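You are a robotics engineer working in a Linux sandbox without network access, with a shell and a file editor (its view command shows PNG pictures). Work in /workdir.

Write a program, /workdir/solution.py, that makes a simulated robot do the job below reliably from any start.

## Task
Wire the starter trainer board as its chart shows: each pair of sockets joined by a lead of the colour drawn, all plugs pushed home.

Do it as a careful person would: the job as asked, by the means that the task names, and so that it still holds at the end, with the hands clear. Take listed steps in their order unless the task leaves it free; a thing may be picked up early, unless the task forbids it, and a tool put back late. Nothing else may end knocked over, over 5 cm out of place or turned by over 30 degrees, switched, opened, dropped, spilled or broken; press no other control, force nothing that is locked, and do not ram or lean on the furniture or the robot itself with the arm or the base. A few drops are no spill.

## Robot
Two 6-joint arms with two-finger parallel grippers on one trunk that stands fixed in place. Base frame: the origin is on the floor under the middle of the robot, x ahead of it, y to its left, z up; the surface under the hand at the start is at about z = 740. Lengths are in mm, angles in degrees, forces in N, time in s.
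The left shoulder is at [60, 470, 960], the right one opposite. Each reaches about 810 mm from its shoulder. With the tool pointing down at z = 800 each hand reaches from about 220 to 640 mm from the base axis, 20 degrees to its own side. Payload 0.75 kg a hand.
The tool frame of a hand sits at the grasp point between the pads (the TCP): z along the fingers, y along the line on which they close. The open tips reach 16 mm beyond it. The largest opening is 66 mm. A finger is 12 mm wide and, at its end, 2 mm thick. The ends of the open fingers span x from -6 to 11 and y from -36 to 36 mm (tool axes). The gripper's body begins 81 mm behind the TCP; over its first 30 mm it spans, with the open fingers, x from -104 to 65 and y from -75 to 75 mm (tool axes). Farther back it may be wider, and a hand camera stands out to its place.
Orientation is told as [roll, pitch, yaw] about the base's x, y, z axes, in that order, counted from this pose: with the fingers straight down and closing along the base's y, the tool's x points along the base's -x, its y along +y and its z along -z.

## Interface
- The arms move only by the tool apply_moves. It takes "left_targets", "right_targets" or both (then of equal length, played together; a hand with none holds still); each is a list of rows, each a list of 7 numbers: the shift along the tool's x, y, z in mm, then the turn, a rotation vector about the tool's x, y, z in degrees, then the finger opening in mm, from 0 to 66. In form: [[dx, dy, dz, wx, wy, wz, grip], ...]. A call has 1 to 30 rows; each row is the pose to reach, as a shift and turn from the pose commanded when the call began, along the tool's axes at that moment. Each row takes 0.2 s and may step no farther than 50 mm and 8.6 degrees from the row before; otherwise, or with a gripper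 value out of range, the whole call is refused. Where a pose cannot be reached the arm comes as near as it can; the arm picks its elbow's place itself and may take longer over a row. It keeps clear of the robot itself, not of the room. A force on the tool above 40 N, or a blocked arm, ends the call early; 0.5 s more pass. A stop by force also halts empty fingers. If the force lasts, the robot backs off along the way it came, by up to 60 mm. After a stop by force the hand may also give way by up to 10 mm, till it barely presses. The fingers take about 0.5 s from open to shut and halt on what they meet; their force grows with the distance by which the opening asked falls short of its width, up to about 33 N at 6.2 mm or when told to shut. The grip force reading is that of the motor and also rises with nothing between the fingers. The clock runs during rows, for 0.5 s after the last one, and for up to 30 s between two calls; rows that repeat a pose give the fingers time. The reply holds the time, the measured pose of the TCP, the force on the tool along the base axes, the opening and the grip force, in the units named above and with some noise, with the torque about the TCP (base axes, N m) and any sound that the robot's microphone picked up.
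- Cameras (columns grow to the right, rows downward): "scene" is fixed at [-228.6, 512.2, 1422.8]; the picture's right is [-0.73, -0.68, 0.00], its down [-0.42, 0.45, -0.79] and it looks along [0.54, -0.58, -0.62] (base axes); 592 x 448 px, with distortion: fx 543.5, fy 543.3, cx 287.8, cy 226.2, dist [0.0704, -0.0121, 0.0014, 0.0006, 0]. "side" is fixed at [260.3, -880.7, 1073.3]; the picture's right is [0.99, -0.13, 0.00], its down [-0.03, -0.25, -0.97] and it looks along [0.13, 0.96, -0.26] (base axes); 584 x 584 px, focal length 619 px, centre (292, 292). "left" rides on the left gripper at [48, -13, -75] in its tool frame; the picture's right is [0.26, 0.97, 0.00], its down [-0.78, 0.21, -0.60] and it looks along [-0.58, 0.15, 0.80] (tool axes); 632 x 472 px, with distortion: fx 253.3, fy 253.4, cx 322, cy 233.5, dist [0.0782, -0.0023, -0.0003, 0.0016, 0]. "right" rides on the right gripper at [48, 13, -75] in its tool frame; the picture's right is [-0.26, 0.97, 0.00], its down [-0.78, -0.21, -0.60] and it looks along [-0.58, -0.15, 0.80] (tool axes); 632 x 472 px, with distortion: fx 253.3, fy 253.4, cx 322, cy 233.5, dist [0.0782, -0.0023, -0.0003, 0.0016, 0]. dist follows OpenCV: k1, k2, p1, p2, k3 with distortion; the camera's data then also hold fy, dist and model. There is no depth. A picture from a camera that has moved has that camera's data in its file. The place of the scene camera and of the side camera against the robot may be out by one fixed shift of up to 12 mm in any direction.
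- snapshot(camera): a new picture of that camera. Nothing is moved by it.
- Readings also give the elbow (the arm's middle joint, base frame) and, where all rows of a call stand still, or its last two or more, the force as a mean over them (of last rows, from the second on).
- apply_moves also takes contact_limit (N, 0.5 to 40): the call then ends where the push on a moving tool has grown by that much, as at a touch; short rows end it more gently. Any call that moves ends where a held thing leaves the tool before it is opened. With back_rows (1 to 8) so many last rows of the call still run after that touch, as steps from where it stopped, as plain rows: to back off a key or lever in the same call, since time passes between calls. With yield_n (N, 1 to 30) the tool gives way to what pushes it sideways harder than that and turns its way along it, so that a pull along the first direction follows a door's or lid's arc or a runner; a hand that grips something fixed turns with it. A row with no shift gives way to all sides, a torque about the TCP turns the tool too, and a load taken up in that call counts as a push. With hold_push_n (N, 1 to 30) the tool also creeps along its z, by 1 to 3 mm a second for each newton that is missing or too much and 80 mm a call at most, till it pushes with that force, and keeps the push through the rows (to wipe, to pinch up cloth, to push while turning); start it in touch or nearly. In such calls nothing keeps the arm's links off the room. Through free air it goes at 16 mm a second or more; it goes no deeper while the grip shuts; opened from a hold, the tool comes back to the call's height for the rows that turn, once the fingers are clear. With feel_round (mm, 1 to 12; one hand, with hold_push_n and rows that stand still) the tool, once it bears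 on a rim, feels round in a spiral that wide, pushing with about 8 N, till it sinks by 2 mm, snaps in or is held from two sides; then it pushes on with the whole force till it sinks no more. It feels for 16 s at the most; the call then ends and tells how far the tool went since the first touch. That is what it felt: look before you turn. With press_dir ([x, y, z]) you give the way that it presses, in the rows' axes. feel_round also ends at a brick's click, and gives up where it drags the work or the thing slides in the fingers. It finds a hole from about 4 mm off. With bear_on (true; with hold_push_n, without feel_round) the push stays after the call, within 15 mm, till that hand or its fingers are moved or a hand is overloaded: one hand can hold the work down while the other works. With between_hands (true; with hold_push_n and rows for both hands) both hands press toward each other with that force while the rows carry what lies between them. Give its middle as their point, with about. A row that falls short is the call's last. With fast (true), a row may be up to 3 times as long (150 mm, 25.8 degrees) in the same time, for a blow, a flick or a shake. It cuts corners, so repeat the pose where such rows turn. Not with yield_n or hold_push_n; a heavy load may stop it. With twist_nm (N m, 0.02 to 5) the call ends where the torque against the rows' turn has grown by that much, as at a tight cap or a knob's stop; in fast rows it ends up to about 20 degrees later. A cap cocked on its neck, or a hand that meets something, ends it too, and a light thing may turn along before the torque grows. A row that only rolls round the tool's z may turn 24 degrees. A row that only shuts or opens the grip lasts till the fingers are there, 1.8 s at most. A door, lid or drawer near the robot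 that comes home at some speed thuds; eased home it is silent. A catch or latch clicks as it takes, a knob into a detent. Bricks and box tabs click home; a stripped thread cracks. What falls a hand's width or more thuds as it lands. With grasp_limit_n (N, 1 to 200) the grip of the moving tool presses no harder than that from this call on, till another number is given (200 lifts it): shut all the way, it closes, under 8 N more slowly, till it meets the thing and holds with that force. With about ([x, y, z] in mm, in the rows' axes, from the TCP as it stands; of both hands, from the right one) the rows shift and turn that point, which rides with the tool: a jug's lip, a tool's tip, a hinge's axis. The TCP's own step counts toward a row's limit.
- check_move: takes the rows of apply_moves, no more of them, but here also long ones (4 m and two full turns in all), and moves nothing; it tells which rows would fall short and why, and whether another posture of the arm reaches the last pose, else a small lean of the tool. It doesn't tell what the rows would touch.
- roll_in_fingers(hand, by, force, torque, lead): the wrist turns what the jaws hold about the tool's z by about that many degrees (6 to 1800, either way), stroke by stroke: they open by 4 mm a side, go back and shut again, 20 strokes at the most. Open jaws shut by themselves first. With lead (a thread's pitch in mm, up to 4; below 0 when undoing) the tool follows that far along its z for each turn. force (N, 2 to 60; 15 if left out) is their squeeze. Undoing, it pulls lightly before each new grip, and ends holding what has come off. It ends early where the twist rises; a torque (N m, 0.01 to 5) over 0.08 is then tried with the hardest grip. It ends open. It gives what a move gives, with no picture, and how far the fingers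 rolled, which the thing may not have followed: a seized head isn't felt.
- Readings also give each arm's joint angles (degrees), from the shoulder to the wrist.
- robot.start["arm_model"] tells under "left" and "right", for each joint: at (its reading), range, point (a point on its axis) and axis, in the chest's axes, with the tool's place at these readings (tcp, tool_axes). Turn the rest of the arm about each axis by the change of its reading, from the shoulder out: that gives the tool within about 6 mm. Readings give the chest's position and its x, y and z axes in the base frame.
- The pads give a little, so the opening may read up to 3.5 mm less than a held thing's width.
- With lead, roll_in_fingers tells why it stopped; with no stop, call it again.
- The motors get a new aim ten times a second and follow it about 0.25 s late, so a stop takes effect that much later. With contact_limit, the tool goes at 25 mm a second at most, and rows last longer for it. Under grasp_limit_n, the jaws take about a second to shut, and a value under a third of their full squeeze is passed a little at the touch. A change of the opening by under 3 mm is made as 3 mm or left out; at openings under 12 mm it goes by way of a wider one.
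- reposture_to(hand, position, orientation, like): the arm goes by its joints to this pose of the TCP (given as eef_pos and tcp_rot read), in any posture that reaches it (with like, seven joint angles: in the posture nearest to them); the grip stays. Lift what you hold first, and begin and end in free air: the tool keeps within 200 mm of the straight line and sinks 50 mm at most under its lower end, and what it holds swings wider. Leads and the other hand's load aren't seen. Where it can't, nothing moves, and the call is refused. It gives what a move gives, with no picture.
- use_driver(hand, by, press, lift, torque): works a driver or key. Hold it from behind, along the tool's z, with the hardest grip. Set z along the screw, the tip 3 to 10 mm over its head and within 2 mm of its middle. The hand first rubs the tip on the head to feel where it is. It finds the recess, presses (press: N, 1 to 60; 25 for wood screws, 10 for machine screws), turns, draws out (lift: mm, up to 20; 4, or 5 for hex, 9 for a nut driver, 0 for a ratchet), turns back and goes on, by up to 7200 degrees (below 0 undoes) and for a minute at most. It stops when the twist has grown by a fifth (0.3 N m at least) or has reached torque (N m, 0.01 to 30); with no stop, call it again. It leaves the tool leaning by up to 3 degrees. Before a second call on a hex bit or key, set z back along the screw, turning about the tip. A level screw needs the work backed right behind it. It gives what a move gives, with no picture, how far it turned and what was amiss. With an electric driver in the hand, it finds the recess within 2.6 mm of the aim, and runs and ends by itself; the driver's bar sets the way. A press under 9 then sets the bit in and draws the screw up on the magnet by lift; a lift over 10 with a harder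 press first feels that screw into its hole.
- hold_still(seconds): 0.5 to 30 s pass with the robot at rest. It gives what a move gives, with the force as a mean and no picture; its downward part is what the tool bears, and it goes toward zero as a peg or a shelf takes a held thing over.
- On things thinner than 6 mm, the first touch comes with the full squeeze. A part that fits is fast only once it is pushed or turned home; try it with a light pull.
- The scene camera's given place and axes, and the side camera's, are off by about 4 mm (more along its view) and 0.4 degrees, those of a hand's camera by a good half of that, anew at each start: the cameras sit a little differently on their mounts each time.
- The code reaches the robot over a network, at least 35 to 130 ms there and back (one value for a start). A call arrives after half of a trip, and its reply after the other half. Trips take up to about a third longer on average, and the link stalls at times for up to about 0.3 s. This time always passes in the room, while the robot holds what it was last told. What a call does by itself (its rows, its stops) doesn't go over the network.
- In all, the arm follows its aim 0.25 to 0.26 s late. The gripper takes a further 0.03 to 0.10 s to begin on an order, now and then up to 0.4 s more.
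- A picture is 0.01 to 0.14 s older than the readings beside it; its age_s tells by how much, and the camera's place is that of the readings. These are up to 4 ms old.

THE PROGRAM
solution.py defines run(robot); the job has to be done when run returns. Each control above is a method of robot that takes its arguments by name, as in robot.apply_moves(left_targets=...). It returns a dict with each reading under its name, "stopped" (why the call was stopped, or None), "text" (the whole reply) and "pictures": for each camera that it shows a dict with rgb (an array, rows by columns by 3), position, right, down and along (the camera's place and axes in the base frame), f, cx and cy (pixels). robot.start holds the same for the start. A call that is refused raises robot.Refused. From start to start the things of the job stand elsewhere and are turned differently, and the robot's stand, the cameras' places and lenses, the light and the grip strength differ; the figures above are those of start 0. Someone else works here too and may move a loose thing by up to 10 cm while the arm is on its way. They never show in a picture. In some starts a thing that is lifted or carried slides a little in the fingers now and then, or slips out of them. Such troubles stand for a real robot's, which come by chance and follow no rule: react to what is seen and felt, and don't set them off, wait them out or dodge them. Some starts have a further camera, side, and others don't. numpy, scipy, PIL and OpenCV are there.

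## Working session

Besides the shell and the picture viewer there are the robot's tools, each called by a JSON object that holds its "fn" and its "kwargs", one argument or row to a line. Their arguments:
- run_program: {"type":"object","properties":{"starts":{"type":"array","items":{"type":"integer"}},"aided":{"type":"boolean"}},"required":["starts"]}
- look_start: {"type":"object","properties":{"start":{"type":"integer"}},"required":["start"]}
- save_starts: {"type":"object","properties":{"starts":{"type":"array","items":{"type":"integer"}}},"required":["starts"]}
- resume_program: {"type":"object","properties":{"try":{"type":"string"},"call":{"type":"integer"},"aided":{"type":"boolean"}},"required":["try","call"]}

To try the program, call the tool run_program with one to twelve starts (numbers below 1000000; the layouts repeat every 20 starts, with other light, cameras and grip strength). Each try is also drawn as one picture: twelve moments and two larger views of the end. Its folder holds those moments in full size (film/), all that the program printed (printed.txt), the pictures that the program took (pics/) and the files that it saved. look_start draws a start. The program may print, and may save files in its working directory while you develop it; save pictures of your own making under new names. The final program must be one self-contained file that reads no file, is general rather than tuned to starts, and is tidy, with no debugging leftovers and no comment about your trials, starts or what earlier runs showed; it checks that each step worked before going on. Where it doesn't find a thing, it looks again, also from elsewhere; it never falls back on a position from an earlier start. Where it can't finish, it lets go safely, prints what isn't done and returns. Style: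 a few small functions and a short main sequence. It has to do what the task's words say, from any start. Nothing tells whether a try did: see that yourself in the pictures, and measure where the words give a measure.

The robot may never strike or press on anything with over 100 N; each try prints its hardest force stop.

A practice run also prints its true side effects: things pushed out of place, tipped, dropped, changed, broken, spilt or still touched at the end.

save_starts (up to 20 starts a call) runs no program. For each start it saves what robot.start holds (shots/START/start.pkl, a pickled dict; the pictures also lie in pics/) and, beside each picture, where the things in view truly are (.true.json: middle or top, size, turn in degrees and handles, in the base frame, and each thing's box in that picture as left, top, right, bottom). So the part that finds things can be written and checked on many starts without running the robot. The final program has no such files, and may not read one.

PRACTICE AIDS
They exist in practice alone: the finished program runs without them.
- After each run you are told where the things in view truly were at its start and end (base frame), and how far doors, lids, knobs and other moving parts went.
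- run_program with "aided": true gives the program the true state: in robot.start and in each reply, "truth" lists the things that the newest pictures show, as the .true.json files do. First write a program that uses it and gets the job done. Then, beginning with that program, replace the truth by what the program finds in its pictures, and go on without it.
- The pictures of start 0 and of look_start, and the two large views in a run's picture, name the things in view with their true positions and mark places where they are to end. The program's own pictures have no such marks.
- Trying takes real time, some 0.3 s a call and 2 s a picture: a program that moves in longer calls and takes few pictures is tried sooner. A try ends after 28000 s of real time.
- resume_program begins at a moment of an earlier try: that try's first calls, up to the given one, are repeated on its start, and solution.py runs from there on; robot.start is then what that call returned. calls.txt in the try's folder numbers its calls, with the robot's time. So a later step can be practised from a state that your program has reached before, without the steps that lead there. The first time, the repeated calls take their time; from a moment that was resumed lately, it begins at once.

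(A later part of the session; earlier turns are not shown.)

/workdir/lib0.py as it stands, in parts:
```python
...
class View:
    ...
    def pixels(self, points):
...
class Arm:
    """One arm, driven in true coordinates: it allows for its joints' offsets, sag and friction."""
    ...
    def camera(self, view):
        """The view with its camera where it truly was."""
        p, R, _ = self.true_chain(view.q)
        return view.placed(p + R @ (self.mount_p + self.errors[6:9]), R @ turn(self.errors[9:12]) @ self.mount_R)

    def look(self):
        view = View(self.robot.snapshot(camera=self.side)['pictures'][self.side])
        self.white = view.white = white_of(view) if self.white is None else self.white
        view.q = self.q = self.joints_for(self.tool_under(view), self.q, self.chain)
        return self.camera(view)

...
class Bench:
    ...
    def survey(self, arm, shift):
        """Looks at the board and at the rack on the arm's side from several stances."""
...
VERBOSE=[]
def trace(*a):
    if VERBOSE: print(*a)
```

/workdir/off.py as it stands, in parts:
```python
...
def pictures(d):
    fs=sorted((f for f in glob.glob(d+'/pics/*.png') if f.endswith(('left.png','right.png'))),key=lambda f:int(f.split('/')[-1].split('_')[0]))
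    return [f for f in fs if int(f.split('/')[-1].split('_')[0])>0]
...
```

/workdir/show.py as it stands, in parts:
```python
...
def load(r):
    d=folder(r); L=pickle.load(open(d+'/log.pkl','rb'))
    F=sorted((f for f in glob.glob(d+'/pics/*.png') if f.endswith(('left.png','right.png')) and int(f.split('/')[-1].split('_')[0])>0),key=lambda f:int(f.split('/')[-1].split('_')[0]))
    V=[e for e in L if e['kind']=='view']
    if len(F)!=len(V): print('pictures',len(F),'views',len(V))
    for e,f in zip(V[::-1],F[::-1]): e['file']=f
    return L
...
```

```bash
cd /workdir && cat src/d_job.py
```

```text
# ---------------------------------------------------------------- the bench

SURVEY = [([330, 40, 990], 180, -15), ([300, 60, 920], 180, 15), ([340, 90, 910], 235, 0),
          ([300, 100, 930], 135, -5), ([290, 170, 900], 100, 15), ([380, 20, 880], 120, 15),
          ([350, 210, 900], 60, 15), ([420, 220, 960], 100, -15), ([300, 220, 960], 100, -15)]
READING = [([390, 0, 950], 180, 68), ([380, 80, 950], 180, 74), ([400, -60, 950], 180, 62), ([340, 0, 960], 180, 72)]
CHECKING = [([330, 40, 980], 180, -15), ([320, 120, 940], 130, -15), ([390, 110, 940], 100, -15),
            ([370, 40, 930], 130, 0), ([290, 30, 940], 160, -10)]


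class Bench:
    """The two arms and what they have seen of the board."""

    def __init__(self, robot):
        self.arms = [Arm(robot, 'right'), Arm(robot, 'left')]
        self.busy = self.arms[1]
        self.board = None    # x, y and turn
        self.sights = []    # (arm, view, sockets, their pixels)

    def beside_board(self, points):
        """Points given from the board's middle and along its edges, in the base frame."""
        return points @ turn(UP * self.board[2]).T + [*self.board[:2], 0]

    @property
    def sockets(self):
        return self.beside_board(LAYOUT + UP * SOCKET_Z)

    def use(self, arm):
        """Parks the other arm."""
        if self.busy is not arm:
            self.busy.park()
        self.busy = arm
        return arm

    def calibrate(self):
        """Finds the board's pose and the arms' errors that best explain where the sockets were seen."""
        def misses(x):
            self.board, self.arms[0].errors, self.arms[1].errors = x[:3], x[3:18], x[18:]
            sockets = self.sockets
            seen = [(arm.camera(view).pixels(sockets[i]) - uv).ravel() for arm, view, i, uv in self.sights]
            return np.concatenate(seen + [arm.errors / arm.ERROR_SPREAD / 4 for arm in self.arms])
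        start = np.concatenate([self.board] + [arm.errors for arm in self.arms])
        fit = least_squares(misses, start, loss='soft_l1', f_scale=.5, max_nfev=12)
        misses(fit.x)
        trace('cal', self.board, self.arms[0].errors, self.arms[1].errors, np.percentile(np.abs(fit.fun), [50, 90]))

    def find_board(self, view):
        """The sockets in the view, found by their pattern."""
        rings = find_rings(view, np.array([330, 0, SOCKET_Z]), 230, 2)
        i, j = match_layout(rings, LAYOUT)
        trace('match', len(rings), len(i))
        if len(i) < 9:
            return {}
        if self.board is None:
            gain, middle = np.polyfit(LAYOUT[i, :2] @ [1, 1j], rings[j, :2] @ [1, 1j], 1)
            self.board = np.array([middle.real, middle.imag, np.angle(gain, deg=True)])
        return dict(zip(i, rings[j]))

    def sight(self, arm, view):
        """Calibrates with the sockets in one more view."""
        known = sum(sight[0] is arm for sight in self.sights)
        seen = self.find_board(view) if known < 2 else {}
        if known and not seen:
            near = [i for i, socket in enumerate(self.sockets) if view.sees(socket) and length(socket - view.pos) < 330]
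            seen = {i: ring for i in near for ring in find_rings(view, self.sockets[i], 6)[:1]}
        trace('sight', len(seen))
        if len(seen) >= 3:
            self.sights.append((arm, view, list(seen), view.pixels(list(seen.values()))))
            self.calibrate()

    def survey(self, arm, shift):
        """Looks at the board and at the rack on the arm's side from several stances."""
        views = []
        for p, azimuth, lean in SURVEY:
            views.append(self.use(arm).look_from(p + shift, azimuth, lean, grip=66))
            self.sight(arm, views[-1])
        return views


def find_leads(bench, arm, views):
    """The leads in the rack on the arm's side of the board as (arm, near plug, far plug), from near to far."""
    X, Y = np.meshgrid(np.arange(-150., 180, 2), np.arange(180., 270, 2) * arm.sign)
    tops = bench.beside_board(np.stack([X, Y, RACKED_TOP_Z + 0 * X], -1))
    views, leads = [arm.camera(view) for view in views], []
    for colour in COLOURS:
        score = presence(views, colour, tops.reshape(-1, 3)).reshape(X.shape)
        found = tops[(score == ndimage.maximum_filter(score, 15)) & (score > .3)]
        trace(colour, found[:, :2].tolist())
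        plugs = [Plug(colour, top, UP, heading(90 * arm.sign)) for top in sorted(found, key=lambda top: top[0])]
        leads += [(arm, near, far) for near, far in zip(plugs[::2], plugs[1::2]) if length(near.top - far.top) < 50]
    return leads


def read_chart(bench):
    """The chart's wiring as (colour, socket, socket)."""
    joined = np.zeros((len(COLOURS), len(NAMES), len(NAMES)))
    for arm in bench.arms[::-1]:
        for stance in READING:
            joined += trace_chart(bench.use(arm).look_from(*stance, grip=0))
            pairs = chart_pairs(joined)
            if 2 * len(pairs) == len(NAMES):
                return pairs
    raise Trouble('the chart cannot be read')


def find_kit(bench):
    """Finds the board and the leads, calibrating the arms on the way."""
    for shift in np.array([[0, 0, 0], [25, 25, 0], [-15, 10, 25]]):
        views = {arm: bench.survey(arm, shift) for arm in bench.arms}
        if all(sum(sight[0] is arm for sight in bench.sights) >= 4 for arm in bench.arms):
            leads = [lead for arm in bench.arms for lead in find_leads(bench, arm, views[arm])]
            if 2 * len(leads) >= len(NAMES):
                return leads
    raise Trouble('the board or a lead is not found')


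def plan(pairs, leads):
    """The plugs to move, in order, as (arm, plug, socket). A lead's ends are so chosen that its loop is not twisted."""
    moves = []
    for colour, *ends in pairs:
        side, fitting = LAYOUT[ends, 1].mean(), [lead for lead in leads if lead[1].colour == colour]
        if not fitting:
            raise Trouble(f'a {colour} lead is missing')
        lead = min(fitting, key=lambda lead: (lead[0].sign * side < 0, lead[1].top[0]))
        leads = [other for other in leads if other is not lead]
        arm, *plugs = lead
        ways = heading(CORD_WAYS[ends])
        first, second = LAYOUT[ends] + 60 * ways
        if np.cross(ways.sum(0), first - second)[2] * arm.sign < 0:
            plugs.reverse()
        moves += [(arm, plug, end) for plug, end in zip(plugs, ends)]
    return moves
```

```bash
cd /workdir && cat src/c_vision.py
```

```text
# ---------------------------------------------------------------- seeing

def find_rings(view, centre, reach, scale=3, inner=HOLE, outer=7, size=9, least=.75, shines=(-1,)):
    """Middles of bright rings with a dark hole on the level of centre, the best first."""
    steps = np.arange(-round(size * scale), round(size * scale) + 1) / scale
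    r = np.hypot(*np.meshgrid(steps, steps)).astype(np.float32)
    disc, hole = (cv2.GaussianBlur(np.clip((edge - r) * scale + .5, 0, 1), (0, 0), .5 * scale)
                  for edge in (outer, inner))
    plan = view.plan(centre, reach + size, scale).max(2).astype(np.float32)
    m = np.max([cv2.matchTemplate(plan, disc + shine * hole, cv2.TM_CCOEFF_NORMED) for shine in shines], 0)
    peaks = (m == ndimage.maximum_filter(m, 4 * scale + 1)) & (m > least)
    i, j = np.nonzero(peaks[1:-1, 1:-1]) + np.ones((2, 1), int)
    fine = [(a - b) / np.minimum(2 * (a - 2 * m[i, j] + b), -1e-6)
            for a, b in ((m[i - 1, j], m[i + 1, j]), (m[i, j - 1], m[i, j + 1]))]
    found = np.c_[i + fine[0] - len(m) // 2, j + fine[1] - len(m) // 2, 0 * i] / scale + centre
    return found[np.argsort(-m[i, j])][:60]


def find_hole(view, hole):
    """Where the hole is seen near its place: a socket's, dark or glaring, or a plain one in a rack."""
    ringed, plain = find_rings(view, hole, 4, least=.6, shines=(-1, .3, 2)), find_rings(view, hole, 4, outer=99, size=5)
    return [*ringed, *plain, hole][0]


def match_layout(rings, layout):
    """Which of the rings are which sockets."""
    found, model = rings[:, :2] @ [1, 1j], layout[:, :2] @ [1, 1j]
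    a, b = np.triu_indices(len(found), 1)
    c, d = np.nonzero(np.abs(model[:, None] - model) > 90)
    gain = (found[a] - found[b])[:, None] / (model[c] - model[d])
    i, j = np.nonzero((np.abs(np.abs(gain) - 1) < .25) & (gain.real > .5))
    if not len(i):
        return [], []
    placed = found[a[i], None] + gain[i, j, None] * (model - model[c[j], None])
    gaps, nearest = cKDTree(rings[:, :2]).query(np.stack([placed.real, placed.imag], -1))
    best = np.clip(1 - gaps / 10, 0, 1).sum(1).argmax()
    sockets = np.nonzero(gaps[best] < 8)[0]
    return sockets, nearest[best, sockets]


def hue_of(colour):
    return unit(COLOURS[colour] - np.mean(COLOURS[colour]))


@lru_cache(maxsize=12)
def likeness(view, colour):
    """How far each pixel shows this colour of lead, from 0 to 1, in light or shade."""
    rgb = cv2.GaussianBlur(view.rgb.astype(np.float32), (0, 0), .8) / view.white
    tint = np.array(COLOURS[colour], float)
    hue, window = hue_of(colour), np.ones((5, 5))
    strength = np.maximum(rgb @ hue - HUE_CARE[colour] * np.abs(rgb @ np.cross(hue, unit(np.ones(3)))), 0)
    least = 7 + .75 * length(tint - tint.mean()) / tint.mean() * cv2.erode(rgb.mean(2), window)
    full = cv2.GaussianBlur(np.maximum(cv2.dilate(strength, window), least), (0, 0), 1)
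    return np.minimum(strength / full, 1)


def find_chart(view, yaw):
    """For a chart turned by yaw: how many dots fit, the view in its frame, and the map of the board onto it."""
    easel, model = turn(UP * yaw) @ turn([0, -60, 0]), LAYOUT * [.85, 1.06, 0]
    view = view.placed((view.pos - [580, 0, 850]) @ easel, easel.T @ view.R)
    dots = find_rings(view, np.zeros(3), 320, scale=1, inner=4.5, outer=99, size=7, least=.72)
    i, j = match_layout(dots, model)
    if len(i) < 12:
        return 0, view, None
    onto, fits = cv2.findHomography(LAYOUT[i, :2], dots[j, :2], cv2.RANSAC, 2)
    return fits.sum(), view, onto


def trace_chart(view):
    """For each colour and two of the chart's dots, how well a line or an arc of that colour joins them."""
    count, view, onto = max((find_chart(view, yaw) for yaw in range(-35, 36, 5)), key=lambda found: found[0])
    trace('dots', count)
    if count < 12:
        return 0
    rgb = cv2.GaussianBlur(view.rgb.astype(np.float32), (0, 0), .6)
    paper = cv2.morphologyEx(rgb, cv2.MORPH_CLOSE, np.ones((13, 13))) + 15
    tints = rgb / paper @ np.array([hue_of(colour) for colour in COLOURS]).T
    inks = np.clip(tints / [FULL_INK[colour] for colour in COLOURS], 0, 1) * (tints == tints.max(2, keepdims=True))
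    t = np.linspace(.08, .92, 30)[:, None]
    bows = np.arange(-90., 91)[:, None, None] * 4 * t * (1 - t) * [1, 0, 0]
    joined = np.zeros((len(COLOURS), len(NAMES), len(NAMES)))
    for a, b in combinations(range(len(NAMES)), 2):
        curves = (LAYOUT[a] * t + LAYOUT[b] * (1 - t) + bows + UP) @ onto.T
        points = curves / curves[..., 2:] - UP
        joined[:, a, b] = [view.sample(ink, points).mean(1).max() for ink in inks.transpose(2, 0, 1)]
    return joined


def chart_pairs(joined):
    """The best joins that use each socket once, as (colour, socket, socket)."""
    joined, pairs = joined / max(joined.max(), 1), []
    while joined.max() > .5:
        colour, *ends = np.unravel_index(joined.argmax(), joined.shape)
        trace('join', list(COLOURS)[colour], NAMES[ends[0]], NAMES[ends[1]], round(joined.max(), 2))
        pairs.append((list(COLOURS)[colour], *ends))
        joined[:, ends] = joined[:, :, ends] = 0
    return sorted(pairs, key=lambda pair: pair[1])


@dataclass(eq=False)
class Plug:
    colour: str
    top: np.ndarray
    axis: np.ndarray    # from the pin to the top
    boot: np.ndarray    # the way the cord leaves

    @property
    def foot(self):
        return self.top - self.axis * BODY

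    @property
    def tip(self):
        return self.foot - self.axis * PIN

    def moved(self, p, R):
        return replace(self, top=p + R @ self.top, axis=R @ self.axis, boot=R @ self.boot)

    def relative(self, p, R):
        return self.moved(-R.T @ p, R.T)


def find_boot(view, plug):
    """The way in which the cord leaves the plug."""
    ways = heading(np.arange(0., 360, 3)) @ swing(UP, plug.axis).T
    along = plug.top - plug.axis * BOOT_AT + ways[:, None] * np.linspace(8, 26, 10)[:, None]
    alike = likeness(view, plug.colour)
    flanks = sum(view.sample(alike, along + np.cross(plug.axis, ways)[:, None] * d) for d in (-5, 5))
    score = (view.sample(alike, along) - .3 * flanks).mean(1)
    return ways[ndimage.gaussian_filter1d(score, 2, mode='wrap').argmax()]


def outline(tops, axes, eye):
    """Parts of the outlines of plugs as seen from the eye, each as points and their outward ways."""
    tops, axes = tops[:, None], axes[:, None]
    sight = unit(tops - axes * BODY / 2 - eye)
    side = unit(np.cross(axes, sight))
    facing = -np.sum(axes * sight, -1, keepdims=True)
    across, upward = np.cross(side, axes) * np.sign(facing), np.cross(sight, side)

    def arc(centre, radius, angles):
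        cos, sin, _ = heading(angles).T[..., None]
        return centre + radius * (cos * side + sin * across), unit(cos * side * np.abs(facing) + sin * upward)
    flank, half = tops - axes * np.linspace(2, BODY - 2, 8)[:, None], np.linspace(15, 165, 9)
    hole, outward = arc(tops, HOLE, np.arange(0, 360, 45))
    return {'left': (flank - (RADIUS - .4) * side, -side), 'right': (flank + (RADIUS - .4) * side, side),
            'foot': arc(tops - axes * (BODY - .3), RADIUS - .3, half + 180),
            'rim': arc(tops - axes * .3, RADIUS - .3, half),
            'hole': (hole, -outward), 'glare': arc(tops, .7 - RADIUS, half)}


def fitness(view, colour, tops, axes, width):
    """How well the outlines of plugs lie on the edges of that colour, up to 1. A top that glares has no colour."""
    alike, edge = likeness(view, colour), {}
    for part, (points, ways) in outline(tops, axes, view.pos).items():
        step = ways * (width * length(points - view.pos) / view.K[0, 0])[..., None]
        edge[part] = (view.sample(alike, points - step) - view.sample(alike, points + step)).sum(1) / 42
    facing = np.sum(axes * unit(view.pos - tops + axes * BODY / 2), 1)
    top = np.maximum(edge['rim'] + edge['hole'] * np.clip(3 * facing - .5, 0, 1), edge['glare'])
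    return edge['left'] + edge['right'] + edge['foot'] + top


def presence(views, colour, tops):
    """How well upright plugs of the colour are seen with their tops at these places."""
    scores = [fitness(view, colour, tops, UP + 0 * tops, 2.5) * view.sees(tops) for view in views]
    return np.sort(scores, 0)[-3:].mean(0)


def fit_plug(view, plug, shift, tilt, cost):
    """The pose near that of the plug which fits the view best, and its fitness; cost weighs against unlikely poses."""
    random = np.random.default_rng(0)
    mean = np.r_[plug.top - plug.axis * BODY / 2, plug.axis * BODY / 2]
    spread = np.diag([shift] * 3 + [np.radians(tilt) * BODY / 2] * 3)
    for width in np.geomspace(3, 1.3, 14):
        tries = mean + random.standard_normal((400, 6)) @ spread
        tries[0] = mean
        axes = unit(tries[:, 3:])
        tries[:, 3:] = axes * BODY / 2
        tops = tries[:, :3] + tries[:, 3:]
        best = tries[np.argsort(cost(tops, axes) - fitness(view, plug.colour, tops, axes, width))[:30]]
        spread = np.linalg.cholesky((best - mean).T @ (best - mean) / 30 + .1 * spread.T @ spread + 1e-4 * np.eye(6)).T
        mean = best[:15].mean(0)
    axis = unit(mean[3:])
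    top = mean[:3] + axis * BODY / 2
    fitted = replace(plug, top=top, axis=axis, boot=swing(plug.axis, axis) @ plug.boot)
    return fitted, fitness(view, plug.colour, top[None], axis[None], 2)[0]


def locate(view, plug, hole):
    """The plug as it is seen to stand in the hole, near the pose that it was thought to have."""
    def cost(tops, axes):
        miss = tops - axes * BODY - hole
        return ((length(miss[:, :2]) / 2) ** 2 + (miss[:, 2] / .7) ** 2 + (length(axes[:, :2]) / .12) ** 2) / 120
    seen, score = fit_plug(view, plug, 3, 7, cost)
    trace('locate', seen.top, seen.axis, 'foot', seen.foot - hole, 'boot %.0f score %.2f' % (azimuth_of(seen.boot), score))
    if score < .2:
        raise Trouble('the plug is not seen')
    return seen


def white_of(view):
    """The camera's colour cast."""
    rgb = view.rgb.reshape(-1, 3).astype(float)
    pale = rgb[(rgb.min(1) > .7 * rgb.max(1)) & (rgb.max(1) > 70) & (rgb.max(1) < 250)]
    return pale.mean(0) / pale.mean()


def fit_held(view, pose, held, slack, shift, tilt):
    """A plug between the fingers, in the tool's frame. Only with slack may it lie askew or at another distance."""
    (p, R), plug = pose, held.moved(*pose)

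    def cost(tops, axes):
        aside, askew, swung = (tops - p) @ R[:, 1], axes @ R[:, 1], length(axes - plug.axis)
        farther = length(tops - view.pos) - length(plug.top - view.pos)
        return (aside ** 2 + (swung / .2) ** 2 + (askew / .03 / slack) ** 2 + (farther / .3 / slack) ** 2) / 120
    seen, score = fit_plug(view, plug, shift, tilt, cost)
    return seen.relative(p, R), score


def refit_held(arm, view, held):
    """The held plug as seen now. Its distance shows poorly, so that is kept unless the plug has slid."""
    seen, score = fit_held(view, arm.pose, held, slack=1, shift=2, tilt=7)
    guess = replace(held, top=NIB / 4, axis=UP @ hand_axes(0, LEAN))
    slid, slid_score = fit_held(view, arm.pose, guess, slack=15, shift=5, tilt=15)
    if slid_score > score + .15 or length(seen.top - held.top) > 4 or held.top[2] > 8:
        trace('SLID', seen.top, score)
        seen, score = slid, slid_score
    trace('held', arm.width, seen.top, 'tip', seen.tip, seen.tip - held.tip, 'score %.2f' % score)
    return seen if score > .2 else held
```

```bash
cd /workdir && cat src/e_steps.py; cat t16.py; cat off.py; nproc; ls runs keep
```

```text
# ---------------------------------------------------------------- the steps

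def grasps(arm, plug, socket, way):
    """Azimuths of the hand at the rack and at the socket that bring the cord round to that way, the easiest first."""
    boots = np.array([unwound(azimuth_of(plug.boot), 90 * arm.sign), unwound(way, 120 * arm.sign)])
    offsets = np.array([-120, -90, -60, -45, 45, 60, 90, 120]) * arm.sign
    margin = np.array([-10, 0, -3])
    for offset in sorted(offsets, key=lambda o: np.abs(boots + o - 110 * arm.sign).max() + abs(abs(o) - 75) / 2):
        here, there = (overhead(plug.top), boots[0] + offset, LEAN), (overhead(socket), boots[1] + offset, LEAN)
        pick = [(plug.top + margin, hand_axes(*here[1:])), (here[0], hand_axes(*here[1:]))]
        push = [(socket + UP * BODY + margin, hand_axes(there[1] + twist, LEAN)) for twist in (TWIST, -TWIST)]
        if arm.reaches(*route(arm.stance, here), *pick, *route(here, there), *push):
            trace('offset', offset * arm.sign)
            yield here[1], there[1]


def take(arm, plug, socket, way, attempt):
    """Grips the plug in its rack. Gives it as seen, and the hand's azimuths here and at the socket."""
    azimuth = (110 + 25 * attempt) * arm.sign
    arm.go(overhead(plug.top) - heading(azimuth) * 25, azimuth, -10, grip=24)
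    view = arm.look()
    seen = locate(view, plug, plug.foot)
    seen.boot = find_boot(view, seen)
    choices = list(islice(grasps(arm, seen, socket, way), attempt + 1))
    if not choices:
        raise Trouble('no grasp is in reach')
    here, there = choices[attempt % len(choices)]
    R = hand_axes(here, LEAN)
    arm.go(overhead(seen.top), here, LEAN, (seen.top + seen.axis * 30, swing(UP, seen.axis) @ R))
    seen = locate(arm.look(), seen, plug.foot)
    arm.settle((seen.top, swing(UP, seen.axis) @ R), 1)
    arm.set_grip(0)
    trace('closed', arm.width, arm.pose[0] - seen.top)
    if not arm.holds:
        raise Trouble('the fingers missed the plug')
    return seen, here, there


def in_fingers(arm, plug):
    """The plug just gripped, in the tool's frame."""
    held = plug.relative(*arm.pose)
    return replace(held, top=held.top * [1, 0, 1], axis=unit(held.axis * [1, 0, 1]))


def pull_out(arm, plug, held):
    """Half rights the plug so that its pin does not bind, lifts it clear and steps toward the cord to unhook that."""
    (p, R), out = arm.pose, unit(UP + plug.axis)
    W = swing(plug.axis, out)
    p, R = plug.foot + W @ (p - plug.foot), W @ R
    arm.move((p + out * 2, R), speed=3)
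    for lift in range(22, 50, 6):
        with suppress(Trouble):
            arm.move((p + out * lift, R), speed=7)
        held = refit_held(arm, arm.look(), held)
        trace('lifted', lift, arm.pose[0] - p, arm.reply[arm.side + '_force'], held.moved(*arm.pose).tip - plug.foot)
        if held.moved(*arm.pose).tip[2] > plug.foot[2] + 1:
            arm.move((p + plug.axis * (lift + 8) + plug.boot * 22, R), speed=7)
            trace('pulled', 0, arm.pose[0] - p, arm.reply[arm.side + '_force'])
            return held
    raise Trouble('the plug does not come out')


def upright(held, R):
    """The tool axes nearest to R in which the held plug is upright."""
    return swing(R @ held.axis, UP) @ R


def sinks(arm, held, at, R, mouth):
    """Lowers the pin onto the mouth of a hole; whether it goes in under a light push and under a firmer one."""
    p, R_now = arm.pose
    arm.move((overhead(p, at[2] - 2), R_now), speed=4)
    arm.move((overhead(p, at[2] - 3), R_now), push=8)
    trace('hop', 0, 'ring', 0, 'pushed', held.moved(*arm.pose).tip - mouth)
    if held.moved(*arm.pose).tip[2] > mouth[2] - 3.5:
        return False
    with suppress(Trouble):
        arm.move(*[(overhead(at, arm.pose[0][2] - 1.5), R)] * 2, push=12)
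    trace('push', 't12', arm.pose[0] - at, arm.reply[arm.side + '_force'], arm.reply[arm.side + '_gripper_force'], arm.snapped)
    return 6 < mouth[2] - held.moved(*arm.pose).tip[2] < PIN + 5 and length((arm.pose[0] - at)[:2]) < 4.5


def enter(arm, held, R, hole):
    """Sets the pin into the hole, looking before each try. Gives the tool's pose with the tip at the hole's mouth."""
    around = heading([180, 270, 90, 0, 225, 135, 315, 45])
    for nudge in [0, 0, *around * 1.5, *around * 3]:
        view = arm.look()
        if not arm.holds:
            raise Trouble('the plug slipped out')
        held = refit_held(arm, view, held)
        mouth = find_hole(view, hole)
        trace('ring', mouth - hole)
        R = upright(held, R)
        at = mouth + nudge - R @ held.tip
        arm.settle((at + UP * 4, R), .6, held.tip)
        arm.snapped = False
        if sinks(arm, held, at, R, mouth) or arm.snapped:
            return at, R
        arm.fly((at + UP * 12, R), speed=6)
    raise Trouble('the pin does not go in')


def set_in(arm, held, azimuth, hole):
    """Carries the held plug to the hole and sets its pin in. A second try goes higher, to free a caught cord."""
    R = upright(held, hand_axes(azimuth, LEAN))
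    hover = hole + UP * 15 - R @ held.tip
    for height in (CARRY_Z, CARRY_Z + 70):
        try:
            if arm.pose[0][2] < height - 20:
                arm.rise(height)
            arm.go(overhead(hole, height), azimuth, LEAN, (hover, R))
            if length(arm.pose[0] - hover) > 20:
                raise Trouble('the cord holds the hand back')
            return enter(arm, held, R, hole)
        except Trouble as trouble:
            trace('TROUBLE', 'set_in', trouble)
            if not arm.holds or height > CARRY_Z:
                raise


def push_in(arm, at, R, socket):
    """Pushes ever harder till the plug snaps in or slides in the fingers. Twisting keeps the pin from binding."""
    held_by_its_end = length(at - socket) > BODY + PIN + 9
    for push in (12, 14) if held_by_its_end else (16, 18, 20, 23, 26):
        if arm.snapped or arm.pose[0][2] < at[2] - PIN - 5:
            break
        p, turns = overhead(at, arm.pose[0][2] - 1.5), [turn(UP * twist) for twist in (0, TWIST, -TWIST, 0)]
        with suppress(Trouble):
            arm.move(*[(socket + W @ (p - socket), W @ R) for W in turns], push=push)
        trace('push', 't%d' % push, arm.pose[0] - at, arm.reply[arm.side + '_force'], arm.reply[arm.side + '_gripper_force'], arm.snapped)
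        if length((arm.pose[0] - at)[:2]) > 6 and not arm.snapped:
            raise Trouble('the pin slid off the socket')


def press_top(arm, plug, azimuth):
    """Presses with shut fingertips on a plug that stands in its socket: firmly, and harder till it has snapped in."""
    def shove(push):
        arm.move((overhead(at, arm.pose[0][2] - 1.5), R), push=push)
        trace('press', push, arm.pose[0] - at, arm.reply[arm.side + '_force'], arm.snapped)
    R = hand_axes(azimuth, 0)
    arm.go(overhead(plug.top), azimuth, 0, (plug.top + UP * 22 - R @ NIB, R), grip=0)
    at = locate(arm.look(), plug, plug.foot).top - R @ NIB
    arm.settle((at + UP * 9, R), .8, NIB)
    arm.move((at + UP * 2, R), speed=4)
    for push in (6, 6, 12, 16, 20, 24, 28, 31):
        shove(push)
        if arm.pose[0][2] < at[2] - 14:
            break
        if arm.snapped and push >= 16:
            return shove(np.clip(push, 20, 24))
    raise Trouble('the fingertips do not get the plug in')


def press_home(bench, plug, socket, snapped):
    """Has the nearer arm press the plug all the way home."""
    arm = bench.use(bench.arms[int(socket[1] > 0)])
    arm.snapped = snapped
    for azimuth in (130, 100, 70):
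        top = socket + UP * (BODY if arm.snapped else BODY + 2)
        try:
            return press_top(arm, replace(plug, top=top), azimuth * arm.sign)
        except Trouble as trouble:
            trace('TROUBLE', 'press', trouble)
            continue
        finally:
            arm.rise(CARRY_Z)
    raise Trouble('it is not in its socket, or does not go home')


def put_back(arm, held, azimuth, hole):
    """Sets the held plug all the way into its hole in the rack."""
    at, R = set_in(arm, held, azimuth, hole)
    arm.move((at - UP * PIN, R), speed=3, push=8)
    trace('put back', arm.pose[0] - at, arm.reply[arm.side + '_force'])


def connect(bench, arm, plug, end):
    """Brings the plug from its rack into the socket. If that fails it goes back, to be taken another way."""
    socket, way, held = bench.sockets[end], CORD_WAYS[end] + bench.board[2], None
    for attempt in range(4):
        arm.snapped = False
        try:
            if not held:
                seen, here, there = take(bench.use(arm), plug, socket, way, attempt)
                held = in_fingers(arm, seen)
                held = pull_out(arm, seen, held)
            push_in(arm, *set_in(arm, held, there, socket), socket)
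            trace('SNAP' if arm.snapped else 'NO SNAP')
            arm.let_go(heading(way))
            break
        except Trouble as trouble:
            trace('TROUBLE', 'connect', trouble)
            with suppress(Trouble):
                if held and arm.holds:
                    put_back(arm, held, here, seen.foot)
                held = None
                arm.let_go()
    if arm.holds:
        raise Trouble('it goes neither into its socket nor back into its rack')
    press_home(bench, plug, socket, arm.snapped)


def unseen(bench, moves):
    """The sockets in which no plug of the right colour is seen to stand."""
    views = [bench.use(arm).look_from(*stance, grip=0) for arm in bench.arms[::-1] for stance in CHECKING]
    tops = bench.sockets + UP * BODY
    trace('check', [round(presence(views, plug.colour, tops[[end]])[0], 2) for _, plug, end in moves])
    return [end for _, plug, end in moves if presence(views, plug.colour, tops[[end]]) < .2]


def wire(bench):
    """Finds the kit, reads the chart, brings each plug home and looks the board over."""
    leads = find_kit(bench)
    moves = plan(read_chart(bench), leads)
    for arm, plug, end in moves:
        trace('====', NAMES[end], arm.side, plug.colour)
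        try:
            connect(bench, arm, plug, end)
        except Trouble as trouble:
            print(f'Not done: the {plug.colour} plug for socket {NAMES[end]}; {trouble}.')
            bench.busy.let_go()
    for end in unseen(bench, moves):
        print(f'Not done: no plug is seen in socket {NAMES[end]}.')


def run(robot):
    bench = Bench(robot)
    try:
        wire(bench)
        bench.busy.park()
    except (Trouble, robot.Refused) as trouble:
        print(f'Not done: {trouble}.')
        with suppress(Trouble, robot.Refused):
            bench.busy.let_go()
            bench.busy.park()
"""python t16.py MODULE RUNS SIGMA: replays surveys, with extra joint offsets."""
import sys,json,glob,pickle,time,importlib,numpy as np,cv2
from multiprocessing import Pool
from off import pictures
M=importlib.import_module(sys.argv[1]); SIG=float(sys.argv[3])
np.set_printoptions(precision=1,suppress=True,linewidth=200)
START=pickle.load(open('shots/730/start.pkl','rb'))
def one(job):
    d,seed=job; rng=np.random.default_rng(seed); fs=iter(pictures(d)[:18]); t=time.time()
    class R:
        Refused=KeyError; start=START
        def reposture_to(s,**k): return s.start
        def snapshot(s,camera):
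            f=next(fs); assert camera in f; j=json.load(open(f[:-4]+'.json')); j['rgb']=cv2.imread(f)[:,:,::-1].copy(); return {'pictures':{camera:j}}
    b=M.Bench(R()); b.use=lambda a:a
    for a in b.arms:
        off=rng.normal(0,1,6)*[1,1,1,3,3,4]*SIG+rng.normal(0,1e-3,6)
        def look_from(*k,a=a,off=off,**kw):
            v=a.look(); v.q=v.q+off; return a.camera(v)
        a.look_from=look_from
    views={a:b.survey(a,np.zeros(3)) for a in b.arms}; t=time.time()-t
    S=b.sockets; out=[]
    for a in b.arms:
        miss=[]; n=0
        for v in views[a]:
            v=a.camera(v); m=[np.linalg.norm(r-s) for s in S if v.sees(s) and np.linalg.norm(s-v.pos)<330 for r in M.find_rings(v,s,4)[:1]]
            miss+=m; n+=len(m)>=3
        out+=[n,len(miss),np.percentile(miss+[0],90)]
    leads=sum(len(M.find_leads(b,a,views[a])) for a in b.arms) if len(sys.argv)>4 else 8
    return d[-3:],seed,t,np.array(out),leads,b.board
jobs=[(d,s) for r in sys.argv[2].split(',') for d in sorted(glob.glob(f'runs/{r}*' if '/' not in r else r)) if len(pictures(d))>18 for s in (range(6) if '730' in d else [int(d[-3:])])]
with Pool(2) as p: res=p.map(one,jobs)
A=np.array([r[3] for r in res]); print(len(res),'time',np.mean([r[2] for r in res]).round(1),'median',np.median(A,0),'mean',A.mean(0))
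for r in res:
    if min(r[3][0],r[3][3])<6 or max(r[3][2],r[3][5])>1.2 or r[4]!=8: print(' ',r[0],r[1],r[3],r[4],r[5])
"""Offline replay of the survey and the chart pictures of a run folder."""
import json,glob,pickle,sys,numpy as np,cv2
import lib
from lib import *
np.set_printoptions(precision=2,suppress=True,linewidth=200)
def pictures(d):
    fs=sorted((f for f in glob.glob(d+'/pics/*.png') if f.endswith(('left.png','right.png'))),key=lambda f:int(f.split('/')[-1].split('_')[0]))
    return [f for f in fs if int(f.split('/')[-1].split('_')[0])>0]
def replay(d,start=None):
    class R:
        Refused=KeyError
        def reposture_to(s,**k): return s.start
        def snapshot(s,camera):
            j=json.load(open(s.file[:-4]+'.json')); j['rgb']=cv2.imread(s.file)[:,:,::-1].copy(); return {'pictures':{camera:j}}
    R.start=pickle.load(open(f"shots/{start or d.split('start')[-1]}/start.pkl",'rb'))
    r=R(); b=Bench(r); fs=pictures(d)
    def look(f):
        arm=b.arms[int(f.endswith('left.png'))]; r.file=f; return arm,arm.look()
    for f in fs[:18]: b.sight(*look(f))
    return b,look,fs
if __name__=='__main__':
    b,look,fs=replay(sys.argv[1]); print(b.board,[a.errors for a in b.arms]); lib.VERBOSE.append(1)
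    J=0
    for f in fs[18:26]:
        j=trace_chart(look(f)[1]); lib.VERBOSE.clear()
        if np.ndim(j):
            print(f[-13:],[(NAMES[a],NAMES[c],round(j[list(COLOURS).index(k),min(a,c),max(a,c)],2).item()) for k,a,c in [(k,NAMES.index(a),NAMES.index(c)) for k,a,c in (('red','+A','97'),('red','+B','95'),('blue','0A','X2'),('blue','A2','0B'),('green','98','X1'),('yellow','96','1'),('yellow','2','3'),('yellow','4','A1'))]])
        lib.VERBOSE.append(1)
2
keep:
049_start707
063_start719
065_start730

runs:
002_start0
003_start0
004_start0
005_start0
006_start0
007_start0
008_start1
009_start1
010_start2
011_start2
012_start3
012_start4
013_start10
013_start5
013_start6
013_start7
013_start8
013_start9
014_start10
014_start11
014_start12
014_start13
014_start14
014_start15
014_start16
014_start17
014_start18
014_start7
015_start10
015_start11
015_start12
015_start13
015_start14
015_start15
015_start16
015_start17
015_start18
015_start7
016_start0
016_start1
016_start10
016_start11
016_start2
016_start3
016_start4
016_start5
016_start6
016_start7
016_start8
016_start9
017_start107
017_start110
017_start111
017_start114
017_start116
017_start117
017_start118
017_start119
018_start200
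018_start201
018_start202
018_start203
018_start204
018_start205
018_start206
018_start208
018_start209
018_start212
018_start213
018_start218
019_start302
019_start303
019_start304
019_start307
019_start310
019_start311
019_start312
019_start314
019_start315
019_start316
019_start317
019_start319
020_start314
020_start316
020_start400
020_start401
020_start403
020_start405
020_start406
020_start407
020_start408
020_start409
020_start413
020_start419
021_start302
021_start303
021_start305
021_start307
021_start309
021_start311
021_start313
021_start314
021_start316
021_start406
022_start302
022_start303
022_start307
022_start311
022_start314
022_start316
023_start500
023_start501
023_start502
023_start503
023_start504
023_start505
023_start506
023_start507
023_start508
023_start509
023_start510
023_start511
024_start512
024_start513
024_start514
024_start515
024_start516
024_start517
024_start518
024_start519
024_start520
024_start521
024_start522
024_start523
025_start515
026_start515
027_start409
027_start515
027_start524
027_start525
027_start526
027_start527
027_start528
027_start529
027_start530
027_start531
028_start530
029_start524
030_start524
030_start530
030_start532
030_start533
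030_start534
030_start535
032_start535
033_start535
034_start535
035_start536
035_start537
035_start538
035_start539
036_start600
036_start601
036_start602
036_start603
036_start604
036_start605
036_start606
036_start607
036_start608
036_start609
036_start610
036_start611
037_start604
038_start604
039_start524
039_start535
039_start604
039_start612
039_start613
039_start614
039_start615
039_start616
041_start615
042_start615
043_start604
044_start615
045_start604
046_start615
047_start615
048_start604
048_start615
048_start617
048_start618
048_start619
048_start620
048_start621
048_start622
049_start700
049_start701
049_start702
049_start703
049_start704
049_start705
049_start706
049_start707
049_start708
049_start709
050_start707
051_start707
052_start707
054_start707
055_start707
056_start707
057_start707
058_start707
059_start530
059_start707
059_start710
059_start711
059_start712
059_start713
059_start714
059_start715
059_start716
059_start717
060_start707
062_start715
063_start718
063_start719
063_start720
063_start721
063_start722
063_start723
063_start724
063_start725
063_start726
063_start727
063_start728
063_start729
065_start719
065_start730
065_start731
065_start732
065_start733
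065_start734
065_start735
065_start736
065_start737
065_start738
065_start739
065_start740
```

```bash
cd /workdir && cat > cal1.py <<'EOF'
from lib0 import *
import lib0, os
MODE=os.environ.get('MODE','a')
class Bench(lib0.Bench):
    def calibrate(self):
        def misses(x):
            self.board, self.arms[0].errors, self.arms[1].errors = x[:3], x[3:18], x[18:]
            sockets = self.sockets
            seen = np.concatenate([(arm.camera(view).pixels(sockets[i]) - uv).ravel() for arm, view, i, uv in self.sights])
            return np.concatenate([seen / (1 + seen ** 2) ** .25] + [arm.errors / arm.ERROR_SPREAD / 4 for arm in self.arms])
        start = np.concatenate([self.board] + [arm.errors for arm in self.arms])
        fit = least_squares(misses, start, x_scale=np.r_[5, 5, 1, Arm.ERROR_SPREAD, Arm.ERROR_SPREAD], max_nfev=30, ftol=1e-3)
        misses(fit.x)
        trace('cal', fit.nfev, self.board, self.arms[0].errors, self.arms[1].errors, np.percentile(np.abs(fit.fun), [50, 90]))
EOF
cat > t17.py <<'EOF'
"""python t17.py MODULE RUNDIR : verbose replay of one survey."""
import sys,json,pickle,importlib,numpy as np,cv2
from off import pictures
import lib0,lib
M=importlib.import_module(sys.argv[1]); d=sys.argv[2]
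np.set_printoptions(precision=1,suppress=True,linewidth=250)
START=pickle.load(open('shots/730/start.pkl','rb'))
fs=iter(pictures(d)[:18]); seed=int(sys.argv[3]) if len(sys.argv)>3 else 0; SIG=float(sys.argv[4]) if len(sys.argv)>4 else 0
rng=np.random.default_rng(seed)
class R:
    Refused=KeyError; start=START
    def reposture_to(s,**k): return s.start
    def snapshot(s,camera):
        f=next(fs); assert camera in f; j=json.load(open(f[:-4]+'.json')); j['rgb']=cv2.imread(f)[:,:,::-1].copy(); return {'pictures':{camera:j}}
b=M.Bench(R()); b.use=lambda a:a
lib0.VERBOSE.append(1); lib.VERBOSE.append(1)
for a in b.arms:
    off=rng.normal(0,1,6)*[1,1,1,3,3,4]*SIG+rng.normal(0,1e-3,6); print('off',off)
    def look_from(*k,a=a,off=off,**kw):
        v=a.look(); v.q=v.q+off; return a.camera(v)
    a.look_from=look_from
views={a:b.survey(a,np.zeros(3)) for a in b.arms}
EOF
export OMP_NUM_THREADS=1; time python t17.py cal1 runs/065_start730; time python t17.py lib0 runs/065_start730
```

```text
off [ 0.  0. -0. -0. -0.  0.]
off [ 0.  0. -0.  0. -0.  0.]
match 12 11
sight 11
cal 9 [301.7  23.1   5.1] [-0.  -0.4 -0.3 10.2 -1.6 -3.2  0.   0.  -0.1 -0.1  0.  -0.   0.   0.   0.4] [0. 0. 0. 0. 0. 0. 0. 0. 0. 0. 0. 0. 0. 0. 0.] [0.  0.1]
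match 13 13
sight 13
cal 6 [304.   23.4   3.6] [-0.  -0.7  0.4  9.9 -2.3 -1.9 -1.8 -0.3  2.3 -0.3  0.3 -0.  -0.  -0.   4.3] [0. 0. 0. 0. 0. 0. 0. 0. 0. 0. 0. 0. 0. 0. 0.] [0.  0.2]
sight 8
cal 6 [302.9  22.8   3.3] [-0.  -0.8  0.6  9.9 -2.7 -1.7 -0.  -0.9  4.3 -0.   0.2  0.   0.   0.   6.2] [0. 0. 0. 0. 0. 0. 0. 0. 0. 0. 0. 0. 0. 0. 0.] [0.1 0.3]
sight 12
cal 4 [302.6  22.1   3.1] [-0.  -0.6  0.2 10.1 -2.2 -1.6  0.  -1.3  2.9 -0.2  0.   0.   0.   0.   4.3] [0. 0. 0. 0. 0. 0. 0. 0. 0. 0. 0. 0. 0. 0. 0.] [0.1 0.4]
sight 9
cal 4 [302.7  20.7   2.8] [-0.  -1.1  0.6 10.1 -2.2 -1.4  0.2 -1.   2.8 -0.1 -0.1  0.   0.  -0.   2.4] [0. 0. 0. 0. 0. 0. 0. 0. 0. 0. 0. 0. 0. 0. 0.] [0.1 0.4]
sight 10
cal 5 [302.5  21.5   3.2] [-0.  -0.5  0.2 10.  -2.1 -1.7  1.2 -1.3  2.9 -0.3 -0.2  0.   0.   0.   5. ] [0. 0. 0. 0. 0. 0. 0. 0. 0. 0. 0. 0. 0. 0. 0.] [0.1 0.4]
sight 5
cal 4 [302.7  22.3   3.1] [-0.  -0.6  0.1 10.1 -2.1 -1.6  1.3 -1.3  2.9 -0.3 -0.3  0.   0.   0.   3.8] [0. 0. 0. 0. 0. 0. 0. 0. 0. 0. 0. 0. 0. 0. 0.] [0.2 0.5]
sight 2
sight 4
cal 3 [302.7  22.3   3.1] [-0.  -0.6  0.1 10.1 -2.1 -1.6  1.3 -1.3  2.8 -0.3 -0.3  0.   0.  -0.   3.6] [0. 0. 0. 0. 0. 0. 0. 0. 0. 0. 0. 0. 0. 0. 0.] [0.2 0.5]
match 13 13
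sight 13
cal 11 [320.1   8.3   1.4] [-1.7 -0.6  0.1 10.1 -2.1 -1.6  1.3 -1.3  2.8 -0.3 -0.3  0.   2.9 -6.6  3.6] [-0.4 -0.4  0.1  1.9  0.3 -1.2  0.3  0.7  0.2  0.   0.  -0.  -2.9  6.6 -0.6] [0.1 0.5]
match 12 12
sight 12
cal 6 [325.3   9.1   0.7] [-2.4 -0.6  0.1 10.1 -2.1 -1.6  1.3 -1.3  2.8 -0.3 -0.3  0.   2.7 -2.8  3.6] [-1.1 -0.3  0.1  1.5  0.4 -2.7  2.6  0.2 -1.1  0.  -0.1 -0.  -2.7  2.8 -1.4] [0.1 0.5]
sight 7
cal 6 [325.6   7.2   0.7] [-2.4 -0.6  0.1 10.1 -2.1 -1.6  1.3 -1.3  2.8 -0.3 -0.3  0.   2.6 -4.5  3.6] [-1.2 -0.4  0.1  1.5  0.3 -2.7  3.2 -2.8 -0.5 -0.1  0.   0.  -2.6  4.5 -1.2] [0.1 0.5]
sight 12
cal 4 [324.8   7.    0.8] [-2.3 -0.6  0.1 10.1 -2.1 -1.6  1.3 -1.3  2.8 -0.3 -0.3  0.   2.6 -5.1  3.6] [-1.1 -0.2  0.   1.6  0.2 -2.6  2.7 -2.7 -0.7 -0.1  0.1  0.  -2.6  5.1 -0.2] [0.1 0.5]
sight 8
cal 4 [323.5   7.8   1. ] [-2.1 -0.6  0.1 10.1 -2.1 -1.6  1.3 -1.3  2.8 -0.3 -0.3  0.   2.6 -5.1  3.6] [-1.  -0.4  0.4  1.5  0.2 -2.2  2.6 -2.8 -0.5 -0.1  0.   0.  -2.6  5.1 -0.2] [0.1 0.4]
sight 6
cal 4 [325.    7.6   0.8] [-2.3 -0.6  0.1 10.1 -2.1 -1.6  1.3 -1.3  2.8 -0.3 -0.3  0.   2.6 -4.5  3.6] [-1.1 -0.  -0.2  1.5  0.5 -2.6  3.  -1.9 -1.8  0.2 -0.   0.  -2.6  4.5 -0.7] [0.2 0.5]
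sight 7
cal 3 [325.    7.6   0.8] [-2.3 -0.6  0.1 10.1 -2.1 -1.6  1.3 -1.3  2.8 -0.3 -0.3  0.   2.6 -4.4  3.6] [-1.2 -0.  -0.1  1.5  0.5 -2.7  3.3 -2.  -1.4  0.1 -0.1  0.  -2.6  4.4 -0.2] [0.2 0.5]
sight 2
sight 5
cal 2 [325.    7.6   0.8] [-2.3 -0.6  0.1 10.1 -2.1 -1.6  1.3 -1.3  2.8 -0.3 -0.3  0.   2.6 -4.4  3.6] [-1.2 -0.  -0.1  1.5  0.5 -2.7  3.3 -2.  -1.4  0.1 -0.1  0.  -2.5  4.4 -0.2] [0.1 0.5]
off [ 0.  0. -0. -0. -0.  0.]
off [ 0.  0. -0.  0. -0.  0.]
match 12 11
sight 11
cal [352.3 -35.4   0.3] [-6.7 -1.6  1.3  7.6  1.  -4.7  0.1 -2.3  0.5 -1.3  0.4 -0.2 -0.3 -2.6 -0.6] [0. 0. 0. 0. 0. 0. 0. 0. 0. 0. 0. 0. 0. 0. 0.] [0.1 0.7]
match 13 13
sight 13
cal [354.6 -30.9  -3.6] [-6.6 -2.1  2.   9.5 -2.1 -1.2 -1.9 -6.6 -0.5 -0.4  0.2  0.2 -2.6 -6.9 -1.9] [0. 0. 0. 0. 0. 0. 0. 0. 0. 0. 0. 0. 0. 0. 0.] [0.2 0.8]
sight 7
cal [354.9 -30.2  -4.7] [-6.8 -2.1  2.2  9.3 -2.  -0.5 -1.3 -5.5 -1.5 -1.3  0.3  0.1 -2.8 -7.6 -1.9] [0. 0. 0. 0. 0. 0. 0. 0. 0. 0. 0. 0. 0. 0. 0.] [0.2 0.7]
sight 12
cal [356.8 -25.3  -4.2] [ -7.1  -1.3   0.8  10.   -2.2  -1.4  -0.4  -1.2   2.   -0.2   0.1   0.   -4.1 -11.2   1. ] [0. 0. 0. 0. 0. 0. 0. 0. 0. 0. 0. 0. 0. 0. 0.] [0.1 0.4]
sight 9
cal [342.4  -5.7  -1.4] [-4.2 -1.1  0.6 10.1 -2.2 -1.4  0.2 -1.1  2.8 -0.2 -0.1  0.   4.1 -7.1  2.6] [0. 0. 0. 0. 0. 0. 0. 0. 0. 0. 0. 0. 0. 0. 0.] [0.1 0.4]
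sight 10
cal [339.1  -2.2  -0.6] [-3.8 -0.5  0.3 10.  -2.2 -1.7  1.2 -1.3  2.9 -0.3 -0.2  0.   4.5 -6.5  5.1] [0. 0. 0. 0. 0. 0. 0. 0. 0. 0. 0. 0. 0. 0. 0.] [0.2 0.5]
sight 5
cal [302.7  22.3   3.1] [-0.  -0.6  0.1 10.1 -2.1 -1.6  1.3 -1.3  3.  -0.3 -0.3  0.  -0.   0.   3.7] [0. 0. 0. 0. 0. 0. 0. 0. 0. 0. 0. 0. 0. 0. 0.] [0.2 0.6]
sight 2
sight 4
cal [302.6  22.3   3.1] [ 0.  -0.6  0.1 10.1 -2.1 -1.6  1.3 -1.3  2.8 -0.3 -0.3  0.   0.   0.   3.6] [0. 0. 0. 0. 0. 0. 0. 0. 0. 0. 0. 0. 0. 0. 0.] [0.2 0.6]
match 13 13
sight 13
cal [303.  22.   3.] [-0.1 -0.6  0.1 10.1 -2.1 -1.6  1.3 -1.3  2.8 -0.3 -0.3  0.  -0.1  0.   3.6] [ 0.4 -1.   1.1  1.3  2.2  0.8  0.4  0.3 -0.1 -0.3  1.4 -1.  -0.3  0.2  0.2] [0.3 0.9]
match 12 12
sight 12
cal [303.8  21.3   2.9] [-0.2 -0.6  0.1 10.1 -2.1 -1.6  1.3 -1.4  2.8 -0.3 -0.3  0.  -0.2 -0.   3.6] [ 1.2 -2.3  3.9  1.9  0.4  0.6  1.2  1.  -1.8 -0.9 -0.8 -1.4 -0.9  1.   0.3] [0.3 1.1]
sight 0
sight 1
sight 1
sight 1
sight 5
cal [319.1  18.5   1.2] [-1.9 -0.6  0.1 10.1 -2.1 -1.6  1.3 -1.3  2.8 -0.3 -0.3  0.  -0.   4.7  3.6] [-0.3 -1.8  1.7  1.4  0.8 -1.5  0.3 11.9 -1.5  0.2 -0.7 -0.  -4.7 -3.5 -6.7] [0.2 0.6]
sight 0
sight 0
real	0m3.754s
user	0m3.590s
sys	0m0.148s

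real	0m3.349s
user	0m3.206s
sys	0m0.152s
```

```bash
cd /workdir && export OMP_NUM_THREADS=1; for s in 0 1 2; do echo SIG $s; python t16.py cal1 063,065 $s; done
```

```text
SIG 0
29 time 4.0 median [ 9.  68.   0.4  9.  72.   0.4] mean [ 8.8 68.7  0.5  8.8 71.2  0.4]
SIG 1
29 time 3.9 median [ 9.  68.   0.4  9.  72.   0.4] mean [ 8.5 66.2  0.5  8.8 71.2  0.4]
  723 723 [ 9.  65.   1.6  9.  71.   0.5] 8 [317.3   3.2   0.2]
  730 2 [ 0.   0.   0.   8.  69.   0.4] 8 [320.9  -0.5  -0.1]
SIG 2
29 time 3.5 median [ 9.  67.   0.5  9.  72.   0.4] mean [ 7.7 59.3  0.7  8.5 68.8  0.4]
  718 718 [ 0.   1.   3.4  9.  72.   0.4] 8 [339.1   6.3   1.2]
  723 723 [ 9.  65.   1.5  9.  71.   0.5] 8 [317.4   3.3   0.3]
  727 727 [ 9.  66.   1.6  9.  72.   0.5] 8 [318.3  -1.5   0.3]
  728 728 [ 3.  13.   3.9  9.  72.   0.4] 8 [299.1  -8.2  -2. ]
  730 1 [ 0.   0.   0.   8.  69.   0.4] 8 [330.2   4.8   1.1]
  730 2 [ 0.   0.   0.   8.  69.   0.4] 8 [323.6   1.    0.3]
  737 737 [ 9.  70.   0.3  0.   0.   0. ] 8 [352.8 -19.9  -3.5]
```

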